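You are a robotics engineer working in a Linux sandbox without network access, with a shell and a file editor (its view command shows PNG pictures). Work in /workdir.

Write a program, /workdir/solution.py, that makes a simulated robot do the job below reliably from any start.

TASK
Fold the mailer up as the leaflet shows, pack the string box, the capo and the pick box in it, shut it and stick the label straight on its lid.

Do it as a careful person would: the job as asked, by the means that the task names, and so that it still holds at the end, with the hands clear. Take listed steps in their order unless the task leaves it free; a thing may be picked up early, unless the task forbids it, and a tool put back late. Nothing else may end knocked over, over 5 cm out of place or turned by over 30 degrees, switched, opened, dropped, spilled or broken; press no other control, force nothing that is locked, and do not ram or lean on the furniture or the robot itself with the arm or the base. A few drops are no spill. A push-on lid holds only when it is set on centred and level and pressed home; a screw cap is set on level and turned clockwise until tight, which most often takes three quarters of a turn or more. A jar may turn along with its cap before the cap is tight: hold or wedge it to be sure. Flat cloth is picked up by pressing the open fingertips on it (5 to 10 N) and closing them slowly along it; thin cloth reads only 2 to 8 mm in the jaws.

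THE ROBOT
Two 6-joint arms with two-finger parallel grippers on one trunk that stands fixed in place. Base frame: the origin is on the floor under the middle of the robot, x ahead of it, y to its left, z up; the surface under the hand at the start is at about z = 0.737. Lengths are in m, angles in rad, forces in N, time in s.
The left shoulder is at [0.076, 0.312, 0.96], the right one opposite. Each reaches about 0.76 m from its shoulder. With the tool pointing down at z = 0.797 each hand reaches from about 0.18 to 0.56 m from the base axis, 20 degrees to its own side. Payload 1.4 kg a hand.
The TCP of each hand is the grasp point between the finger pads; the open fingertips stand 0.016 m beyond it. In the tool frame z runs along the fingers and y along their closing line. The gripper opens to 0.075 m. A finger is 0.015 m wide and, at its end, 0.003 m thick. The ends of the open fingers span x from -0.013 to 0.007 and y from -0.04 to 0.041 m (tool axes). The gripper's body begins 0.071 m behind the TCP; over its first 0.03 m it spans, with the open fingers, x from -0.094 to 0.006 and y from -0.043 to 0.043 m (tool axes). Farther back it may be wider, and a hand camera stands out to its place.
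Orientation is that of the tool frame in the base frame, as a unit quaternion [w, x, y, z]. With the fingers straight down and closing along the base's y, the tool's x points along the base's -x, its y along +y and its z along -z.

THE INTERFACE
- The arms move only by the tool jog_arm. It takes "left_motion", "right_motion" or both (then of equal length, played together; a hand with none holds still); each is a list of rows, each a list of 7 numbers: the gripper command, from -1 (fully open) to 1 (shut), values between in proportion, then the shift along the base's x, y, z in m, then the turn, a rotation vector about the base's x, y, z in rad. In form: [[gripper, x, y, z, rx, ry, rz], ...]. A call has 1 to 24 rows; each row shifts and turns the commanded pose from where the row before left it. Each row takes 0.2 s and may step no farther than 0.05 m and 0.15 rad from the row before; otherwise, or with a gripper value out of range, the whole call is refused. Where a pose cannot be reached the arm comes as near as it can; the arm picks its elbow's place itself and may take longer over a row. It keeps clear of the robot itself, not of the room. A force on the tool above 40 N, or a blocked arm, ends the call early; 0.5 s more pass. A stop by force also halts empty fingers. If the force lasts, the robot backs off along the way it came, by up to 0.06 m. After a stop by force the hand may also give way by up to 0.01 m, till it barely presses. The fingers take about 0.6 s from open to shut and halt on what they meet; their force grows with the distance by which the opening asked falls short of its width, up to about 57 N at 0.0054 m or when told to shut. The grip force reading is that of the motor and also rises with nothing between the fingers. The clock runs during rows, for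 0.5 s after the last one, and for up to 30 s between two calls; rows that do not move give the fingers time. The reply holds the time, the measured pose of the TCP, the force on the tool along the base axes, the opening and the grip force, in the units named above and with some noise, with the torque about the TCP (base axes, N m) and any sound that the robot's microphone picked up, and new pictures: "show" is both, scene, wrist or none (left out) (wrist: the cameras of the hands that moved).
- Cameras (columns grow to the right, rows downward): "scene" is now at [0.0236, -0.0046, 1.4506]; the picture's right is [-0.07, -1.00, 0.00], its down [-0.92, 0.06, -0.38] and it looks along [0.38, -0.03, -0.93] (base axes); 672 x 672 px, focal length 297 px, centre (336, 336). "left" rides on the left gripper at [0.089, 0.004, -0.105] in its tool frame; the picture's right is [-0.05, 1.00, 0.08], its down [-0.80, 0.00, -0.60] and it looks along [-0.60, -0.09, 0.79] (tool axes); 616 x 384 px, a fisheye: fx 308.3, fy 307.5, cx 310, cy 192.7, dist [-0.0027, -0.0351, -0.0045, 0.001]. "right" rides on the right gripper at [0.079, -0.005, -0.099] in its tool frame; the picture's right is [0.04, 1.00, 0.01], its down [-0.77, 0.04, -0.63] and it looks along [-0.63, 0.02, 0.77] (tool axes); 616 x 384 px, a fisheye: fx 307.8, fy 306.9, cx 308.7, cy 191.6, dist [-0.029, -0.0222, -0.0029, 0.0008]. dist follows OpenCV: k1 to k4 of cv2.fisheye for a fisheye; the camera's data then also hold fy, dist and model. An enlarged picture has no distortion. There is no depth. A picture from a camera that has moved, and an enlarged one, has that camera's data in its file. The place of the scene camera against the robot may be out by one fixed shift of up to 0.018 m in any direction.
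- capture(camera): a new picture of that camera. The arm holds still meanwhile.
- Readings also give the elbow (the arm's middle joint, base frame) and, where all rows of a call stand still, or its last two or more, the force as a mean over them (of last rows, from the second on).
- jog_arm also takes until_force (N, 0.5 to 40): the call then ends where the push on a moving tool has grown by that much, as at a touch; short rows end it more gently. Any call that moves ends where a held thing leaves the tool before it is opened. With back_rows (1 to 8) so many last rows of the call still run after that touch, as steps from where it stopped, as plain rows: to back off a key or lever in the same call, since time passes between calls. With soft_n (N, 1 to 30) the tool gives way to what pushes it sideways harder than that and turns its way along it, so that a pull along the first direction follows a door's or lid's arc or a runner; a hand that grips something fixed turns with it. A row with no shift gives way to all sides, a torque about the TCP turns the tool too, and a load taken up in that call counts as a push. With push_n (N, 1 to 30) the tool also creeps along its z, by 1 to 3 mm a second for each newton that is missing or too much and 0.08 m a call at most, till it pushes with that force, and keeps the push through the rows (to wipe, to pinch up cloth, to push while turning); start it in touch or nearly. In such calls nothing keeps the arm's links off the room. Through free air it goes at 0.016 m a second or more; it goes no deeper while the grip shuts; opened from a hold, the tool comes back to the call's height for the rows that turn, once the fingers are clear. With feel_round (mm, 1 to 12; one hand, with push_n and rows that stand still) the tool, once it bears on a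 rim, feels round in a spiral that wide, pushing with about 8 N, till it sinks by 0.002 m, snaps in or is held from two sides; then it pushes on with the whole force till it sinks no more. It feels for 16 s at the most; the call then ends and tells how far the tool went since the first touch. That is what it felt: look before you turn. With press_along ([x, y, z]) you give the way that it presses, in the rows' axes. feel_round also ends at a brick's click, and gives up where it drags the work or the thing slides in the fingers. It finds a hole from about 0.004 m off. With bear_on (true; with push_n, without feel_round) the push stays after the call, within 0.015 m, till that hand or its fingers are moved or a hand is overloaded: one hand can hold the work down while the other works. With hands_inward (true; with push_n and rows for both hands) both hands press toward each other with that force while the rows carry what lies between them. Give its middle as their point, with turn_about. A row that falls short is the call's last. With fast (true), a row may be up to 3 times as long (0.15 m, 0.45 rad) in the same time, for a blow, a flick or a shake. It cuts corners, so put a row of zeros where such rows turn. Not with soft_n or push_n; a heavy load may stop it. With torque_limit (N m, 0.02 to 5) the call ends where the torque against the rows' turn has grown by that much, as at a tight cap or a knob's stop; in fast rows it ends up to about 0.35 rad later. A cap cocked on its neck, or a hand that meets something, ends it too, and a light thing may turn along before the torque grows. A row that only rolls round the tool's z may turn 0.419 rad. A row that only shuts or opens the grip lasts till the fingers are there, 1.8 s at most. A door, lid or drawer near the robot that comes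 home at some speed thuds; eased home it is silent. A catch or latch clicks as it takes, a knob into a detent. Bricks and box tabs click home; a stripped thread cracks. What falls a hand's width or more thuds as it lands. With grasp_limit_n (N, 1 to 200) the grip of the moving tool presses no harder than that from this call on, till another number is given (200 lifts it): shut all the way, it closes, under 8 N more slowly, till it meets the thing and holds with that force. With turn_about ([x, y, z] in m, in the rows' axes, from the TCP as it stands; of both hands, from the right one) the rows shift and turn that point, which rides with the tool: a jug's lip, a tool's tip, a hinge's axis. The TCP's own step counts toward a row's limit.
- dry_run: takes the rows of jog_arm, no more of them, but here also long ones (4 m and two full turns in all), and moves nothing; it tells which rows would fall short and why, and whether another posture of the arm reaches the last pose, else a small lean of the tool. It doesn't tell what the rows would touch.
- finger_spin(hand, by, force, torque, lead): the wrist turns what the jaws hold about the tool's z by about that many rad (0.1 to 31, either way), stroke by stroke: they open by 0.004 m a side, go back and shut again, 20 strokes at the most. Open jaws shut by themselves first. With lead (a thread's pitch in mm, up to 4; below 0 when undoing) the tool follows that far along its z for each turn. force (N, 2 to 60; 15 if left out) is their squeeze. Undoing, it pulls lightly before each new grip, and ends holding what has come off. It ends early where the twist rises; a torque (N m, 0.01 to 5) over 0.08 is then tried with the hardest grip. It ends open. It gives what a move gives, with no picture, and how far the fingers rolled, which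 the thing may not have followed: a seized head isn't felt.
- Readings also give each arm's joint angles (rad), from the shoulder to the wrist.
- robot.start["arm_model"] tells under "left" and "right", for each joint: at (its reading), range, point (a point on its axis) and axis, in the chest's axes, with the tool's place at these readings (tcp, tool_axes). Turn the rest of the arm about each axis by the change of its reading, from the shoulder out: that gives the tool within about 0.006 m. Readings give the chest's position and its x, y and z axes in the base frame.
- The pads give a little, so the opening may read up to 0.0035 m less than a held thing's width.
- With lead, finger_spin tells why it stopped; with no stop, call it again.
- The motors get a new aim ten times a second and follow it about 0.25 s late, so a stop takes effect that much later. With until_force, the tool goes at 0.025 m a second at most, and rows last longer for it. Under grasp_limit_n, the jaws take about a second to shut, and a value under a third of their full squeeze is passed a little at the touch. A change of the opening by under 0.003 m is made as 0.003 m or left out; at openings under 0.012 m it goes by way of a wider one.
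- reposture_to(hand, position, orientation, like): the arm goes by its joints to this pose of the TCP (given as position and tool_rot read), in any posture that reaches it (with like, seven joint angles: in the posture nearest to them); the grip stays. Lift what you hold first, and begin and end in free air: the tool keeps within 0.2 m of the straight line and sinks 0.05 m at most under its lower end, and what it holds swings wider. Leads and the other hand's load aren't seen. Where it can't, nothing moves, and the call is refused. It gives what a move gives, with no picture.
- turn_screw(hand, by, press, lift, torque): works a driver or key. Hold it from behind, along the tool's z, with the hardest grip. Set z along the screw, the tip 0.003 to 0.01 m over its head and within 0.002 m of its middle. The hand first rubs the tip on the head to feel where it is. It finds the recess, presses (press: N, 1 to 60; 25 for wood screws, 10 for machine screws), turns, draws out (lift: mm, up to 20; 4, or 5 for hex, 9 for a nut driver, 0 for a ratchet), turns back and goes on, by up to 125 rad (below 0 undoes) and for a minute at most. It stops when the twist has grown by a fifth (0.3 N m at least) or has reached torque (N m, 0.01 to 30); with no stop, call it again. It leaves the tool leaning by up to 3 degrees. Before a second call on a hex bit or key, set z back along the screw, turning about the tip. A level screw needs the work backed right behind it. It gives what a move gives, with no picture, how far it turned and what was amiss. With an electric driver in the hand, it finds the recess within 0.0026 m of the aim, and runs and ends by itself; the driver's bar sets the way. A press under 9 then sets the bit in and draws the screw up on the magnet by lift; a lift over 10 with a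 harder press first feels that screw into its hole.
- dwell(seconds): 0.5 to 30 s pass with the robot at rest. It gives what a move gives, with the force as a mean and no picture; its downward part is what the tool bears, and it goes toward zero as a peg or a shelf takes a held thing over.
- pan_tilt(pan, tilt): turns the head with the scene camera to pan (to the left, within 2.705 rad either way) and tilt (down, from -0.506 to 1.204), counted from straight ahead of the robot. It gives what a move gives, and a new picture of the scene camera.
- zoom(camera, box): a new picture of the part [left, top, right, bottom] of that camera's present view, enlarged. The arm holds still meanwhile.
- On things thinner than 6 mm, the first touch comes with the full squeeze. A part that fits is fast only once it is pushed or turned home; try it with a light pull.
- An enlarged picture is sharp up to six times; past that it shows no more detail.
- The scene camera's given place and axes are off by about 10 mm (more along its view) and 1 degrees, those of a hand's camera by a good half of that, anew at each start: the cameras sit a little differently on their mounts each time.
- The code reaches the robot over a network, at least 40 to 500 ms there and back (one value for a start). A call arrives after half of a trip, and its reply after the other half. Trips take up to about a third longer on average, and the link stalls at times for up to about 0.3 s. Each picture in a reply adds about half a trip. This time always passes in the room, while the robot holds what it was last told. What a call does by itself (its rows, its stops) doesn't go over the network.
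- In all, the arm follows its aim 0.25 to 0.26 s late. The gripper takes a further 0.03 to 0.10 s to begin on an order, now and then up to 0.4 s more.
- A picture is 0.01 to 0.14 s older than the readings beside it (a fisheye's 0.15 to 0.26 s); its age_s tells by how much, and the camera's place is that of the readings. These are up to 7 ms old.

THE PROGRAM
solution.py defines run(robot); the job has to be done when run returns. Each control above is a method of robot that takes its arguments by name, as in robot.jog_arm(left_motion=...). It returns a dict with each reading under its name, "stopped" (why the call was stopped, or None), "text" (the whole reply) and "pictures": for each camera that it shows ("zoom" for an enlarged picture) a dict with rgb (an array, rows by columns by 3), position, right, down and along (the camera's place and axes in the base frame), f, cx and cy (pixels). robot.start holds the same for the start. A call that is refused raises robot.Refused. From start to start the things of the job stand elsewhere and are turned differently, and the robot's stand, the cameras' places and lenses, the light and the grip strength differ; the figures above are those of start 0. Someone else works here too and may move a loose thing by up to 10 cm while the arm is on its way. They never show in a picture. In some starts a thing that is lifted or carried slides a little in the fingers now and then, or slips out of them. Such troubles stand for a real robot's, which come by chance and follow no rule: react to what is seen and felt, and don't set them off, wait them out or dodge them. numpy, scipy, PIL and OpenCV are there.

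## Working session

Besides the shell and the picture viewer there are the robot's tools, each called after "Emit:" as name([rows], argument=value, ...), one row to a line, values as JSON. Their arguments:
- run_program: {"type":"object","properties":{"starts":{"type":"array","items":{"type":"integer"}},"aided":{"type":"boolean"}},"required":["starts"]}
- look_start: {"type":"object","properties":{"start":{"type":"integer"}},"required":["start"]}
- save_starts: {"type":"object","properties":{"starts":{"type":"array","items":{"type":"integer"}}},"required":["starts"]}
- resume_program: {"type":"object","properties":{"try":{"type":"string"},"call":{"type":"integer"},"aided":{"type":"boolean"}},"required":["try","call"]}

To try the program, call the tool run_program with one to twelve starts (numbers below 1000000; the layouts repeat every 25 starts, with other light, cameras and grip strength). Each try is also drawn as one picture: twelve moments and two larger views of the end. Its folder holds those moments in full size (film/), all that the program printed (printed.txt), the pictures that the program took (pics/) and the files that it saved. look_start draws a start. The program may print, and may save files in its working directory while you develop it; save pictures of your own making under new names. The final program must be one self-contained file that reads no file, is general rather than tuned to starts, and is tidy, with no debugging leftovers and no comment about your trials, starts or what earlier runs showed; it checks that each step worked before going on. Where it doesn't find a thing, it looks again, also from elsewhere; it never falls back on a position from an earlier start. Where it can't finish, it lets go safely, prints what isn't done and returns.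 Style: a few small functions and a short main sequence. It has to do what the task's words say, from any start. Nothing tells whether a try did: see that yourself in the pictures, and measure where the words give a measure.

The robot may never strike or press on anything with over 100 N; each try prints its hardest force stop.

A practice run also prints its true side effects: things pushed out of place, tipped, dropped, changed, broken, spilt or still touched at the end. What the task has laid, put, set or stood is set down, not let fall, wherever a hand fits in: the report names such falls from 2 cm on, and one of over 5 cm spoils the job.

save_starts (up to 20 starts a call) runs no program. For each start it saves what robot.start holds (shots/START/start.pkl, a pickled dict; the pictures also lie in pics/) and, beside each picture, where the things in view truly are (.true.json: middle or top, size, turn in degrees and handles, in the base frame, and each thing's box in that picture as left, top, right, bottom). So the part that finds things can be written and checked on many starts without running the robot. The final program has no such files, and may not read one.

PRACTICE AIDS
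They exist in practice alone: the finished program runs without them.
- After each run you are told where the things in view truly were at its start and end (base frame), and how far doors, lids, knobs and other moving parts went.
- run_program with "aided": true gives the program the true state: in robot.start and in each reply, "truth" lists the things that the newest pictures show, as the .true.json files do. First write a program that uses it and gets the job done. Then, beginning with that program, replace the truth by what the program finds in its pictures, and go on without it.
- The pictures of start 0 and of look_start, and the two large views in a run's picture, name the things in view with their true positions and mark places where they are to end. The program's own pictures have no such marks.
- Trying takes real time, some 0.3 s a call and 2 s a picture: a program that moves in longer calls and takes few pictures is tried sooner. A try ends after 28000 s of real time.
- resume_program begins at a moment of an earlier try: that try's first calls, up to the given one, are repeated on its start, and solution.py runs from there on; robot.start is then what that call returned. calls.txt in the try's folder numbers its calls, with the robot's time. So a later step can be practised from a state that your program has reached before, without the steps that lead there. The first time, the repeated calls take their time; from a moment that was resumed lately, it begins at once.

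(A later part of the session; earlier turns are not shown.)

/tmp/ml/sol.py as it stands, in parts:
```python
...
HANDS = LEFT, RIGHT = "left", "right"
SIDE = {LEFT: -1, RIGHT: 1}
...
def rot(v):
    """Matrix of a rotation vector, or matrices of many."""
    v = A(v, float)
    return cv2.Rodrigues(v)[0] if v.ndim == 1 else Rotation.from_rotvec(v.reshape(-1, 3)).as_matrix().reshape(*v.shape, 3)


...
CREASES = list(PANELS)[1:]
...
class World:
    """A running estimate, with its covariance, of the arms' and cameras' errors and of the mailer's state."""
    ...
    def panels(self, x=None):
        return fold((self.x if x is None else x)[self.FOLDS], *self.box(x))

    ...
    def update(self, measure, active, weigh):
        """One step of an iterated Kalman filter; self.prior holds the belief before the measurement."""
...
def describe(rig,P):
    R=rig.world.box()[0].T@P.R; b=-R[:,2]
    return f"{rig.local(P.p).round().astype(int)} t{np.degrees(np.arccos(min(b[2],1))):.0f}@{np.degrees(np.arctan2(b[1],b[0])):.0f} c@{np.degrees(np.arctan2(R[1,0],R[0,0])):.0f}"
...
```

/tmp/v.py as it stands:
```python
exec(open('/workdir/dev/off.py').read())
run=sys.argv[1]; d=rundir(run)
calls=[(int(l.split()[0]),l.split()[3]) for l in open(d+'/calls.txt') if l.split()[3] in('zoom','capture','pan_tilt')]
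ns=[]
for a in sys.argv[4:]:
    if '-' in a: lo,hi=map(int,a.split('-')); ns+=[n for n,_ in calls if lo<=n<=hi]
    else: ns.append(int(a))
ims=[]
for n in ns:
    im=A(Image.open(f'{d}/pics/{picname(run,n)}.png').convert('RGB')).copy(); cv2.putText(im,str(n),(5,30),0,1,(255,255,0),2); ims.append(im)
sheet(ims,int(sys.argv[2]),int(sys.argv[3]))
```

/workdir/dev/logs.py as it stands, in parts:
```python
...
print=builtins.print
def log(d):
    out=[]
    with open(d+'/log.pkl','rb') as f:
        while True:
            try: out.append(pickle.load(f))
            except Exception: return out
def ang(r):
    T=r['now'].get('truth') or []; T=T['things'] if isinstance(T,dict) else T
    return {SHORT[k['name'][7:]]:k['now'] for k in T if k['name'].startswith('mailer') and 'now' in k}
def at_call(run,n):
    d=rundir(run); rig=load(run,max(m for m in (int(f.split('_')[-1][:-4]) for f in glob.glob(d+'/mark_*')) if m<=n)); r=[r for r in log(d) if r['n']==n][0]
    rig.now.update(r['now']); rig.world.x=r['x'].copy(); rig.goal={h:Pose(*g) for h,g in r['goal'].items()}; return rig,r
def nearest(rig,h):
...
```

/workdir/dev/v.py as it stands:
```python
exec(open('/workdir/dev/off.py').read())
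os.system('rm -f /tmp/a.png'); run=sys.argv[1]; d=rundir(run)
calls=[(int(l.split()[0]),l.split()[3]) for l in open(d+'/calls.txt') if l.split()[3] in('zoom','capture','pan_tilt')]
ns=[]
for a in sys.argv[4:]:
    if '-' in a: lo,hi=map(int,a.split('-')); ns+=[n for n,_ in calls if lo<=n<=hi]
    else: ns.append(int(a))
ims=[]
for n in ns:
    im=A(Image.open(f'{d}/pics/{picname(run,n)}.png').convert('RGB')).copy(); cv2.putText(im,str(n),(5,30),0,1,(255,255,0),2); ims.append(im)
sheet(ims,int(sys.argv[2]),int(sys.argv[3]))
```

View /tmp/a.png

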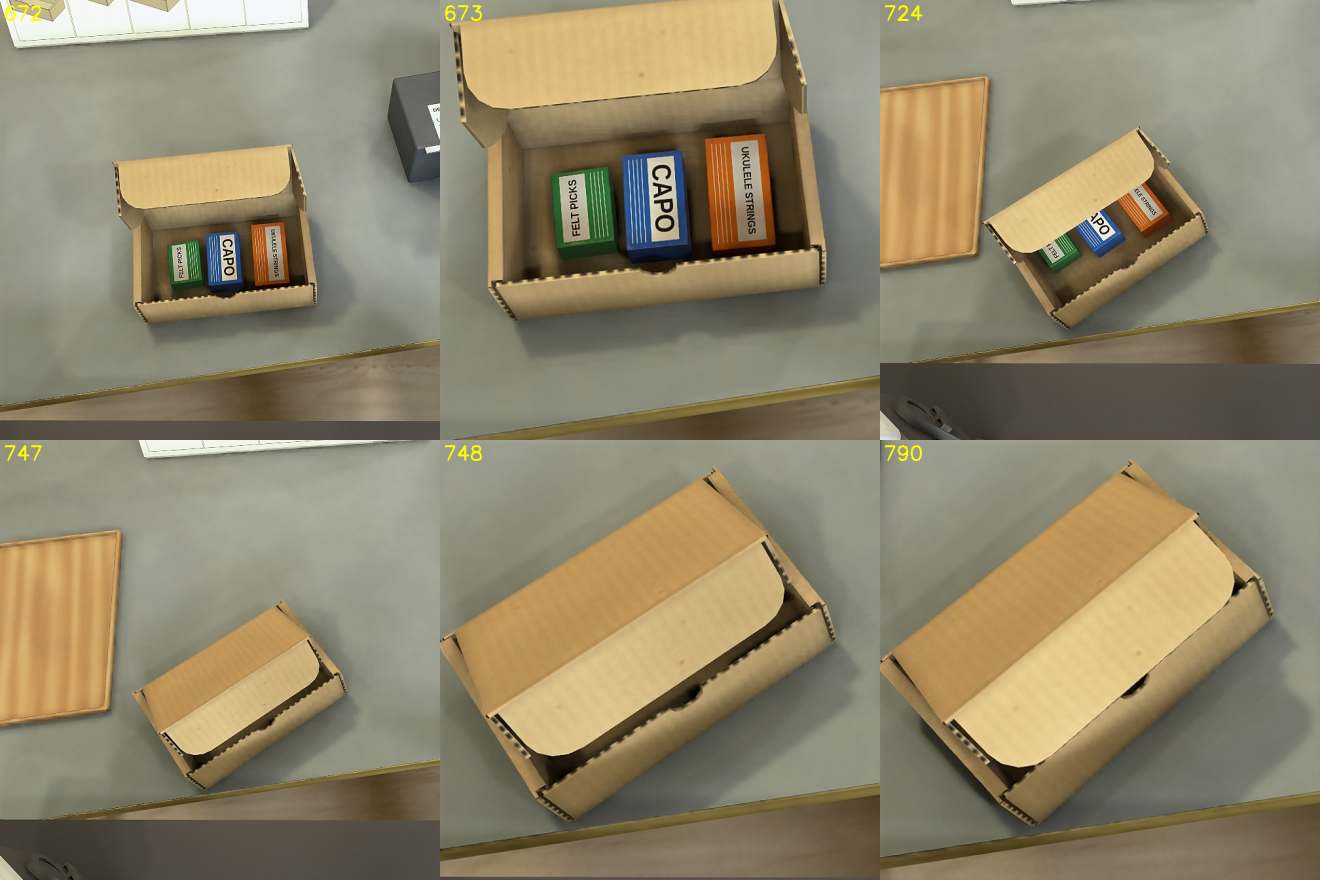

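```bash
cd /workdir && cat > /tmp/q23.py <<'E'
exec(open('/workdir/dev/logs.py').read())
for d in sorted(glob.glob('/workdir/runs/1[012][0-9]_start*')):
    if not os.path.exists(d+'/log.pkl'): continue
    T={}; L=log(d); out=[]
    for i,r in enumerate(L):
        P=dict(T); T.update(ang(r)); by=[b.split(':')[0] for b in r['by']]
        if by==['lead_lid_down','travel'] or by==['lead_lid_down','settle']: W=dict(T)
        if by[-1]=='lead_lid_down' and any(g[3][2]<-3 for g in r['goal'].values()) and not any(g[3][2]<-3 for g in L[i+1]['goal'].values()):
            h=[h for h in HANDS if r['goal'][h][3][2]<-3][0]; N=dict(T); N.update(ang(L[i+1]))
            R,t=rot([0,0,r['x'][47]]),r['x'][42:45]; p=(r['pose'][h][0]-t)@R*1000
            print(d[14:],r['n'],'before',' '.join('%.0f'%W.get(k,0) for k in('tuck','wingL','wingR')),'| press',' '.join('%s %.1f'%(k,T.get(k,0)) for k in('lid','back','front','tuck','wingL','wingR')),p.round(),r['now'][h+'_wrist_force'],'=> %.1f'%N['lid'],[re.findall('heard:.*',q['now']['text']) for q in L[i-4:i+2] if 'heard' in q['now']['text']])
E
python3 /tmp/q23.py
```

```text
118_start13 636 before 84 82 84 | press lid 90.9 back 90.6 front 89.1 tuck 88.7 wingL 87.8 wingR 88.9 [ -2. -57.  57.] [0.2, 1.1, 8.0] => 90.8 []
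118_start20 745 before 90 85 83 | press lid 90.8 back 91.4 front 89.1 tuck 89.3 wingL 87.7 wingR 88.9 [ -1. -59.  54.] [-0.6, 0.3, 8.0] => 90.8 []
118_start3 741 before 87 85 85 | press lid 90.8 back 91.4 front 89.1 tuck 89.0 wingL 87.8 wingR 88.9 [ -2. -59.  54.] [0.1, 1.4, 8.5] => 90.8 []
120_start54 770 before 83 82 87 | press lid 90.8 back 91.4 front 89.0 tuck 88.7 wingL 88.9 wingR 88.9 [  2. -59.  52.] [0.6, -0.3, 6.8] => 90.8 []
120_start66 731 before 85 82 82 | press lid 86.6 back 90.2 front 91.4 tuck 45.9 wingL 87.8 wingR 88.7 [  1. -55.  62.] [-1.9, 1.8, 13.8] => 56.0 []
120_start66 804 before 100 86 86 | press lid 91.0 back 89.7 front 89.3 tuck 95.6 wingL 88.0 wingR 88.9 [ -1. -57.  54.] [1.2, 0.3, 9.1] => 90.9 []
120_start73 820 before 85 83 86 | press lid 90.8 back 90.7 front 89.0 tuck 88.7 wingL 87.8 wingR 88.9 [  2. -58.  55.] [-1.2, -1.2, 9.2] => 90.8 []
120_start8 786 before 86 86 82 | press lid 90.8 back 90.9 front 89.1 tuck 89.0 wingL 88.9 wingR 88.9 [ -1. -59.  54.] [0.0, 0.8, 8.2] => 90.8 []
121_start54 735 before 101 82 86 | press lid 91.1 back 91.4 front 89.3 tuck 98.1 wingL 87.8 wingR 88.9 [  3. -60.  53.] [0.7, 0.1, 6.9] => 90.7 []
121_start60 626 before 92 82 80 | press lid 90.8 back 91.4 front 89.0 tuck 88.7 wingL 88.9 wingR 88.5 [ -1. -57.  56.] [0.1, 1.1, 10.8] => 90.8 []
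121_start61 675 before 91 82 81 | press lid 90.8 back 91.4 front 89.0 tuck 88.7 wingL 88.9 wingR 88.9 [ -3. -59.  54.] [-0.3, 1.5, 9.6] => 90.8 []
121_start69 710 before 96 87 80 | press lid 58.2 back 85.7 front 90.1 tuck 105.6 wingL 87.6 wingR 87.6 [ 6.  4. 79.] [-0.2, 2.0, 19.2] => 15.2 []
121_start69 744 before 96 87 80 | press lid 89.7 back 90.9 front 89.2 tuck 95.0 wingL 88.8 wingR 88.8 [  1. -56.  55.] [1.8, 0.8, 2.0] => 55.3 []
121_start71 696 before 96 83 81 | press lid 90.9 back 91.4 front 89.2 tuck 94.4 wingL 88.9 wingR 88.9 [ -2. -58.  55.] [0.8, 0.2, 6.6] => 90.8 []
121_start77 775 before 100 84 81 | press lid 91.0 back 91.4 front 89.3 tuck 95.7 wingL 88.1 wingR 88.9 [ -4. -57.  56.] [-0.3, 0.2, 7.1] => 90.9 []
121_start84 712 before 103 82 81 | press lid 90.9 back 91.4 front 89.2 tuck 93.9 wingL 88.0 wingR 88.5 [ -2. -58.  55.] [-1.0, 0.2, 8.0] => 90.8 []
121_start89 868 before 99 85 85 | press lid 91.1 back 91.4 front 89.3 tuck 97.4 wingL 88.6 wingR 88.9 [ -3. -59.  53.] [1.5, 0.2, 5.6] => 90.9 []
121_start90 673 before 101 81 82 | press lid 91.0 back 91.4 front 89.3 tuck 95.6 wingL 87.8 wingR 88.9 [ -0. -57.  56.] [0.6, 0.0, 8.5] => 90.9 []
121_start99 976 before 87 79 87 | press lid 90.9 back 91.4 front 89.1 tuck 88.7 wingL 87.8 wingR 88.9 [ -3. -57.  55.] [-0.3, 1.9, 7.2] => 90.8 []
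```

```bash
cd /workdir && cat > /tmp/q24.py <<'E'
exec(open('/workdir/dev/logs.py').read())
for d in sorted(glob.glob('/workdir/runs/12[01]_start*')):
    T={}; L=log(d); out=[]
    for i,r in enumerate(L):
        P=dict(T); T.update(ang(r)); by=[b.split(':')[0] for b in r['by']]
        for k,h in(('wingL',LEFT),('wingR',RIGHT)):
            if P.get(k,0)>125 and T[k]<110:
                j=i-1
                while j>0 and L[j]['by']==r['by']: j-=1
                q=L[j]; w=World.__new__(World); w.x=q['x']; R,t=w.panels()['lid']; s=SIDE[h]
                def f(p,Q):
                    l=(p-t)@R*1000; z=-Q[:,2]@R; return 'r%.0f a%.0f v%.0f tool %.0f lean %.0f'%(np.hypot(s*l[0]-87,l[2]-1.4),np.degrees(np.arctan2(l[2]-1.4,s*l[0]-87)),l[1],np.degrees(np.arctan2(z[2],s*z[0])),np.degrees(np.arcsin(z[1])))
                N=dict(T); B=None
                for m in L[i:i+14]:
                    N.update(ang(m))
                    if B==0: B=np.degrees(m['x'][World.FOLDS][CREASES.index(k)]); break
                    if m['control']=='zoom': B=0
                print(d[14:].replace('_start','/'),k,'%.0f>%.0f~%.0f lid %.0f back %.0f'%(P[k],N[k],B or 0,P['lid'],P['back']),'goal',f(*q['goal'][h][:2]),'| is',f(*q['pose'][h]),q['now'][h+'_wrist_force'])
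E
python3 /tmp/q24.py; ./tr 121_start72 590 648 | cut -c1-230
```

```text
120/54 wingR 150>87~86 lid -1 back 89 goal r29 a154 v198 tool 154 lean 50 | is r30 a148 v202 tool 155 lean 50 [-1.2, -1.1, 1.6]
120/54 wingL 142>82~82 lid -2 back 89 goal r29 a146 v198 tool 146 lean 50 | is r30 a140 v198 tool 147 lean 51 [-0.6, 1.5, -0.4]
120/61 wingR 147>85~84 lid -3 back 89 goal r29 a154 v198 tool 154 lean 50 | is r32 a144 v198 tool 155 lean 51 [-1.5, -1.3, -1.0]
120/61 wingL 147>86~85 lid -2 back 89 goal r29 a154 v198 tool 154 lean 50 | is r31 a145 v203 tool 155 lean 50 [-0.9, 1.3, 1.1]
120/66 wingR 139>81~81 lid -3 back 89 goal r29 a146 v198 tool 146 lean 65 | is r32 a135 v201 tool 148 lean 66 [-1.4, -1.1, -0.1]
120/66 wingL 142>82~82 lid -4 back 89 goal r29 a146 v198 tool 146 lean 50 | is r30 a141 v197 tool 146 lean 50 [-0.1, 0.0, -0.4]
120/67 wingR 140>82~81 lid -1 back 89 goal r29 a146 v198 tool 146 lean 50 | is r31 a141 v198 tool 146 lean 51 [0.0, 0.7, 1.4]
120/67 wingL 141>82~82 lid -3 back 90 goal r29 a146 v198 tool 146 lean 65 | is r31 a137 v200 tool 148 lean 66 [-0.5, 0.6, 0.6]
120/72 wingR 147>86~84 lid -2 back 90 goal r29 a154 v198 tool 154 lean 50 | is r31 a143 v202 tool 154 lean 50 [-1.4, -1.0, 0.3]
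120/72 wingL 139>80~79 lid -2 back 90 goal r29 a146 v198 tool 146 lean 65 | is r31 a140 v203 tool 147 lean 65 [-1.4, -1.1, 3.4]
120/73 wingR 148>86~85 lid -1 back 89 goal r29 a154 v198 tool 154 lean 50 | is r31 a143 v200 tool 155 lean 51 [-0.7, -0.3, 0.8]
120/73 wingL 142>83~81 lid -2 back 90 goal r29 a146 v198 tool 146 lean 50 | is r30 a146 v201 tool 146 lean 50 [-1.4, 0.6, 0.3]
120/8 wingR 141>82~82 lid -1 back 89 goal r29 a146 v198 tool 146 lean 50 | is r31 a142 v200 tool 147 lean 50 [-1.1, 0.2, 1.6]
120/8 wingL 147>86~86 lid -2 back 89 goal r29 a154 v198 tool 154 lean 65 | is r34 a144 v200 tool 155 lean 66 [-0.6, 1.0, 0.5]
121/54 wingR 148>86~85 lid -1 back 89 goal r29 a154 v198 tool 154 lean 50 | is r30 a143 v201 tool 155 lean 50 [-1.3, -1.6, 0.6]
121/54 wingL 141>82~81 lid -2 back 90 goal r29 a146 v198 tool 146 lean 50 | is r30 a137 v201 tool 146 lean 50 [-1.2, 0.3, 1.1]
121/60 wingR 139>80~82 lid -1 back 89 goal r29 a146 v198 tool 146 lean 58 | is r31 a137 v201 tool 147 lean 58 [-0.6, -2.0, 0.5]
121/60 wingL 142>82~82 lid -2 back 89 goal r29 a146 v198 tool 146 lean 50 | is r30 a139 v199 tool 146 lean 50 [-1.2, 1.3, 1.2]
121/61 wingR 140>81~81 lid -2 back 89 goal r29 a146 v198 tool 146 lean 50 | is r31 a141 v200 tool 146 lean 50 [-0.7, -0.7, 1.1]
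121/61 wingL 141>82~82 lid -2 back 89 goal r29 a146 v198 tool 146 lean 50 | is r29 a140 v201 tool 147 lean 50 [-1.0, 1.1, 0.9]
121/69 wingR 138>80~80 lid -2 back 89 goal r29 a146 v198 tool 146 lean 65 | is r32 a137 v199 tool 147 lean 65 [-1.5, 0.5, 0.2]
121/69 wingL 150>87~86 lid -2 back 90 goal r29 a154 v198 tool 154 lean 50 | is r30 a147 v198 tool 155 lean 50 [-0.8, 1.8, 0.3]
121/71 wingR 140>81~80 lid -2 back 89 goal r29 a146 v198 tool 146 lean 50 | is r30 a137 v197 tool 147 lean 51 [-1.0, -0.2, 0.5]
121/71 wingL 143>83~84 lid -3 back 89 goal r29 a154 v198 tool 154 lean 65 | is r34 a135 v198 tool 157 lean 66 [-1.4, 0.8, -1.0]
121/72 wingR 149>86~84 lid -2 back 89 goal r29 a154 v198 tool 154 lean 50 | is r30 a147 v202 tool 154 lean 50 [-1.1, -0.1, 2.9]
121/77 wingR 140>81~79 lid -3 back 89 goal r29 a146 v198 tool 146 lean 50 | is r32 a137 v198 tool 147 lean 51 [-0.7, -0.3, -1.2]
121/77 wingL 144>84~85 lid -4 back 89 goal r29 a154 v198 tool 154 lean 65 | is r36 a135 v199 tool 157 lean 66 [-1.7, 0.3, 0.0]
121/84 wingR 139>81~81 lid -1 back 89 goal r29 a146 v198 tool 146 lean 50 | is r31 a136 v201 tool 147 lean 50 [-0.7, -0.6, -0.2]
121/84 wingL 142>82~82 lid -2 back 90 goal r29 a146 v198 tool 146 lean 50 | is r31 a141 v200 tool 147 lean 50 [-1.0, 1.2, 0.2]
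121/89 wingR 146>85~84 lid -2 back 90 goal r29 a154 v198 tool 154 lean 50 | is r31 a140 v201 tool 155 lean 50 [-1.5, 0.4, 1.1]
121/89 wingL 146>85~84 lid -2 back 90 goal r29 a154 v198 tool 154 lean 50 | is r30 a146 v198 tool 155 lean 51 [-1.5, -0.1, -0.2]
121/90 wingR 141>82~81 lid -0 back 89 goal r29 a146 v198 tool 146 lean 50 | is r30 a142 v201 tool 146 lean 50 [-0.6, -0.2, 2.4]
121/90 wingL 140>81~80 lid -2 back 90 goal r29 a146 v198 tool 146 lean 58 | is r32 a134 v201 tool 147 lean 58 [-1.1, 0.9, 0.4]
121/99 wingR 149>87~86 lid -1 back 89 goal r29 a154 v198 tool 154 lean 50 | is r29 a150 v198 tool 152 lean 50 [-1.1, 0.6, 2.7]
121/99 wingL 137>79~81 lid -3 back 90 goal r29 a146 v198 tool 146 lean 65 | is r33 a135 v202 tool 148 lean 65 [-1.2, 0.9, 1.2]
590 peak err [-3 -3 4] tuck=-9 wingR=149
591 done F10/3 err [-5 0 1] tuck=-1 wingR=86
595 - lid's left wing 0
595 here inf -> goal (0.35 0.10 -98) dislike 8
595 MOVE to (0.365 0.070 -98) 
602 done F3/2 err [-2 4 0] 
606 look (0.365 0.067 -98) topL=91~84
606 MOVE to (0.350 0.100 -98) 
612 done F3/1 err [0 4 0] 
616 look (0.349 0.097 -98) innerL=88~96 topL=91~84
619 lid's left wing: a hand meets something on its way in
620 done F3/13 
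624 look (0.349 0.097 -98) innerL=88~96 topL=91~84
624 - lid's left wing 1
627 lid's left wing: a hand meets something on its way in
628 done F2/21 
632 look (0.349 0.097 -98) innerL=88~96 topL=91~84
632 - lid's left wing 2
635 lid's left wing: a hand meets something on its way in
636 done F2/22 
640 look (0.349 0.097 -98) innerL=88~96 topL=91~84
640 - lid's left wing 3
643 lid's left wing: a hand meets something on its way in
644 done F2/20 
648 look (0.349 0.097 -98) innerL=88~96 topL=91~84
648 ERROR FAILED shutting the lid: Trouble("lid's left wing does not work") [('shut_lid', 2124), ('fold_flap', 2053), ('persist', 1515)]
648 END FAILED shutting the lid: Trouble("lid's left wing does not work") t=1203 real 1985 cpu 160 MB 335
```

```bash
cd /workdir && grep "^\(616\|624\|619\|595\) " runs/121_start72/trace.txt | cut -c1-200; python3 dev/lg.py 121_start72 616 622 lr back | cut -c1-200; python3 - <<'E'
exec(open('/workdir/dev/logs.py').read())
for n in (617,619,627):
    rig,r=at_call('121_start72',n); print(n,nearest(rig,RIGHT),r['now']['right_joint angles'],r['now']['right_wrist_torque'],r['now']['right_position'], 'goal',describe(rig,rig.goal[RIGHT]))
print(rig.obstacles['feeder'])
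E
python3 dev/v.py 121_start72 2 600 616 618
```

```text
595    see scene 0.68 n 317 [-1.9 -0.5  0. ] err [-1  2 -1]
595   look (0.377 -0.056 -91) err [-1  2 -1] 
595 - folding the lid's left wing 0 t=1088
595   here inf -> goal (0.35 0.10 -98) dislike 8
595   MOVE to (0.365 0.070 -98) crowd [1.2 0.7 0.4 0.1 0. ]
595   best 4 l[-28 -61  89] t0@-90 c@180
616    see scene 0.64 n 271 [-1.  -0.2 -0.1] err [-1  1  0]
616   look (0.349 0.097 -98) err [-1  1  0] innerL=88~96 topL=91~84
616   plan 9 5s l[-142   66  180] t32@178 c@-178 | r[93 99 69] t52@9 c@-85
619 folding the lid's left wing: a hand meets something on its way in
624    see scene 0.59 n 255 [-1.2 -0.  -0.3] err [-1  1  0]
624   look (0.349 0.097 -98) err [-1  1  0] innerL=88~96 topL=91~84
624 - folding the lid's left wing 1 t=1150
624   plan 9 1s l[-142   66  180] t32@178 c@-178 | r[93 99 69] t52@9 c@-85
616      box[4 1 2 0 t0] 
617 travel  l[-143 65 182] e[0 0 -1] F[0 -2 0] g40 r[94 97 69] e[-1 2 0] F[0 1 0] g0 back=90 box[1 1 2 0 t0] 
619 take_hold  l[-143 65 182] e[0 0 -1] F[0 -1 0] g40 r[55 103 54] e[2 -25 -35] F[6 -3 11] g0  
620 draw_back  l[-143 65 185] e[0 1 2] F[0 -2 -1] g55 r[55 104 54] e[2 -26 -35] F[6 -3 11] g0  
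621 let_go  l[-143 65 185] e[0 0 1] F[0 1 0] g55 r[42 109 53] e[6 -35 -55] F[11 -6 17] g0  
622 let_go  l[-143 65 185] e[0 0 1] F[0 0 0] g55 r[95 96 64] e[-2 3 5] F[1 0 0] g0  
617 [94 98 69] t52@8 c@-85 label 9/22 [0.319, 0.822, 0.0, 1.628, 0.321, 0.686, 0.592] [0.0, -0.03, 0.01] [0.4325, -0.0252, 0.8268] goal [93 99 69] t52@9 c@-85
619 [ 55 103  54] t55@3 c@-85 label -9/22 feeder 6/22 [0.386, 0.876, 0.0, 1.649, 0.052, 0.71, 0.709] [-0.79, -0.9, -0.73] [0.4422, 0.0114, 0.8099] goal [57 78 19] t52@9 c@-85
627 [ 55 105  54] t55@3 c@-85 label -9/22 feeder 5/22 [0.386, 0.88, 0.0, 1.646, 0.047, 0.71, 0.707] [-0.94, -1.08, -0.97] [0.4434, 0.0114, 0.8097] goal [57 78 19] t52@9 c@-85
Block(middle=array([ 0.6, -0.1,  0.8]), axes=array([[ 1. , -0.2,  0. ],
       [ 0.2,  1. ,  0. ],
       [ 0. ,  0. ,  1. ]]), half=array([0.1, 0.1, 0. ]))
```

View /tmp/a.png

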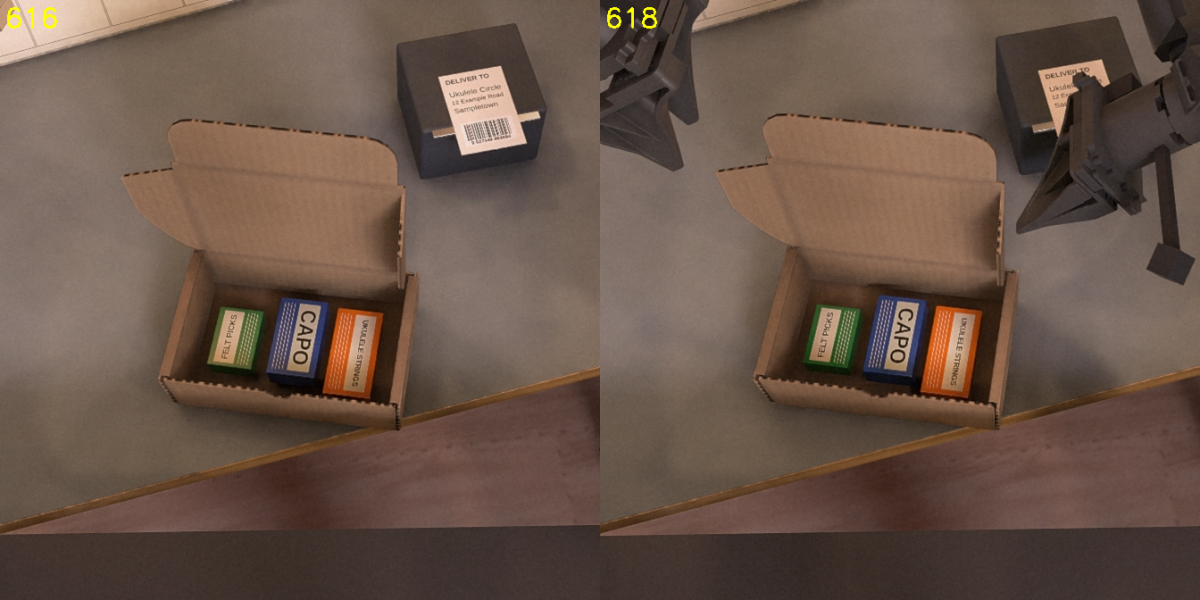

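```bash
cd /workdir && ./tr 121_start84 728 771 | cut -c1-200; python3 - <<'E'
exec(open('/workdir/dev/logs.py').read())
for d in sorted(glob.glob('/workdir/runs/11[89]_start*')+glob.glob('/workdir/runs/12[01]_start*')):
    L=log(d); o=[]
    for r in L:
        by=[b.split(':')[0] for b in r['by']]
        if by[-1] in('peel_label','stick_label') and r['goal'][RIGHT][2]==0: o.append('%.1f/%.0f'%(r['now']['right_finger_gap']*1000,r['now']['right_finger_force']))
    z=[r['now']['right_finger_gap']*1000 for r in L if r['goal'][RIGHT][2]==0 and r['now'].get('right_finger_gap',1)<.001 and r['control']=='jog_arm' and r['n']<400]
    if o: print(d[14:],' '.join(o),'| empty',dict(zip(*[x.tolist() for x in np.unique(np.round(z,1),return_counts=True)])))
E
python3 dev/v.py 121_start84 4 330 735-760
```

```text
731 done F12/11 err [-19 11 2] 
741 sticking the label on: it is not in the fingers
743 done F3/2 
771 END FAILED sticking the label on: Trouble('the label is not to be seen') t=1482 real 2637 cpu 316 MB 266
118_start13 0.3/52 0.3/53 0.3/53 0.3/53 | empty {0.0: 234}
118_start20 0.2/60 0.2/60 0.2/60 0.2/60 | empty {0.0: 249}
118_start3 0.2/57 0.2/57 0.2/57 0.2/57 | empty {0.0: 247}
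120_start54 0.0/40 0.0/40 | empty {0.0: 247}
120_start66 0.2/58 0.2/58 0.2/58 0.2/58 | empty {0.0: 254}
120_start67 0.3/51 0.3/51 0.3/51 0.3/52 0.3/51 | empty {0.0: 249}
120_start73 0.4/53 0.4/53 0.4/53 0.4/53 | empty {0.0: 250}
120_start8 0.3/55 0.3/55 0.3/55 0.3/55 | empty {0.0: 243}
121_start54 0.3/52 0.3/52 0.3/52 0.3/52 | empty {0.0: 252}
121_start60 0.3/53 0.3/53 0.3/52 0.3/53 | empty {0.0: 241}
121_start61 0.4/60 0.4/59 0.4/59 0.4/59 | empty {0.0: 248, 0.4: 1}
121_start71 0.4/55 0.4/54 0.4/54 0.4/54 | empty {0.0: 259}
121_start77 0.2/58 0.2/58 0.2/58 0.2/58 | empty {0.0: 250}
121_start84 0.0/56 0.0/56 | empty {0.0: 249}
121_start89 0.2/51 0.2/51 0.2/51 0.2/51 | empty {0.0: 260}
121_start90 0.4/55 0.4/55 0.4/55 0.4/55 | empty {0.0: 254}
121_start99 0.2/55 0.2/55 0.2/56 0.2/55 | empty {0.0: 252}
```

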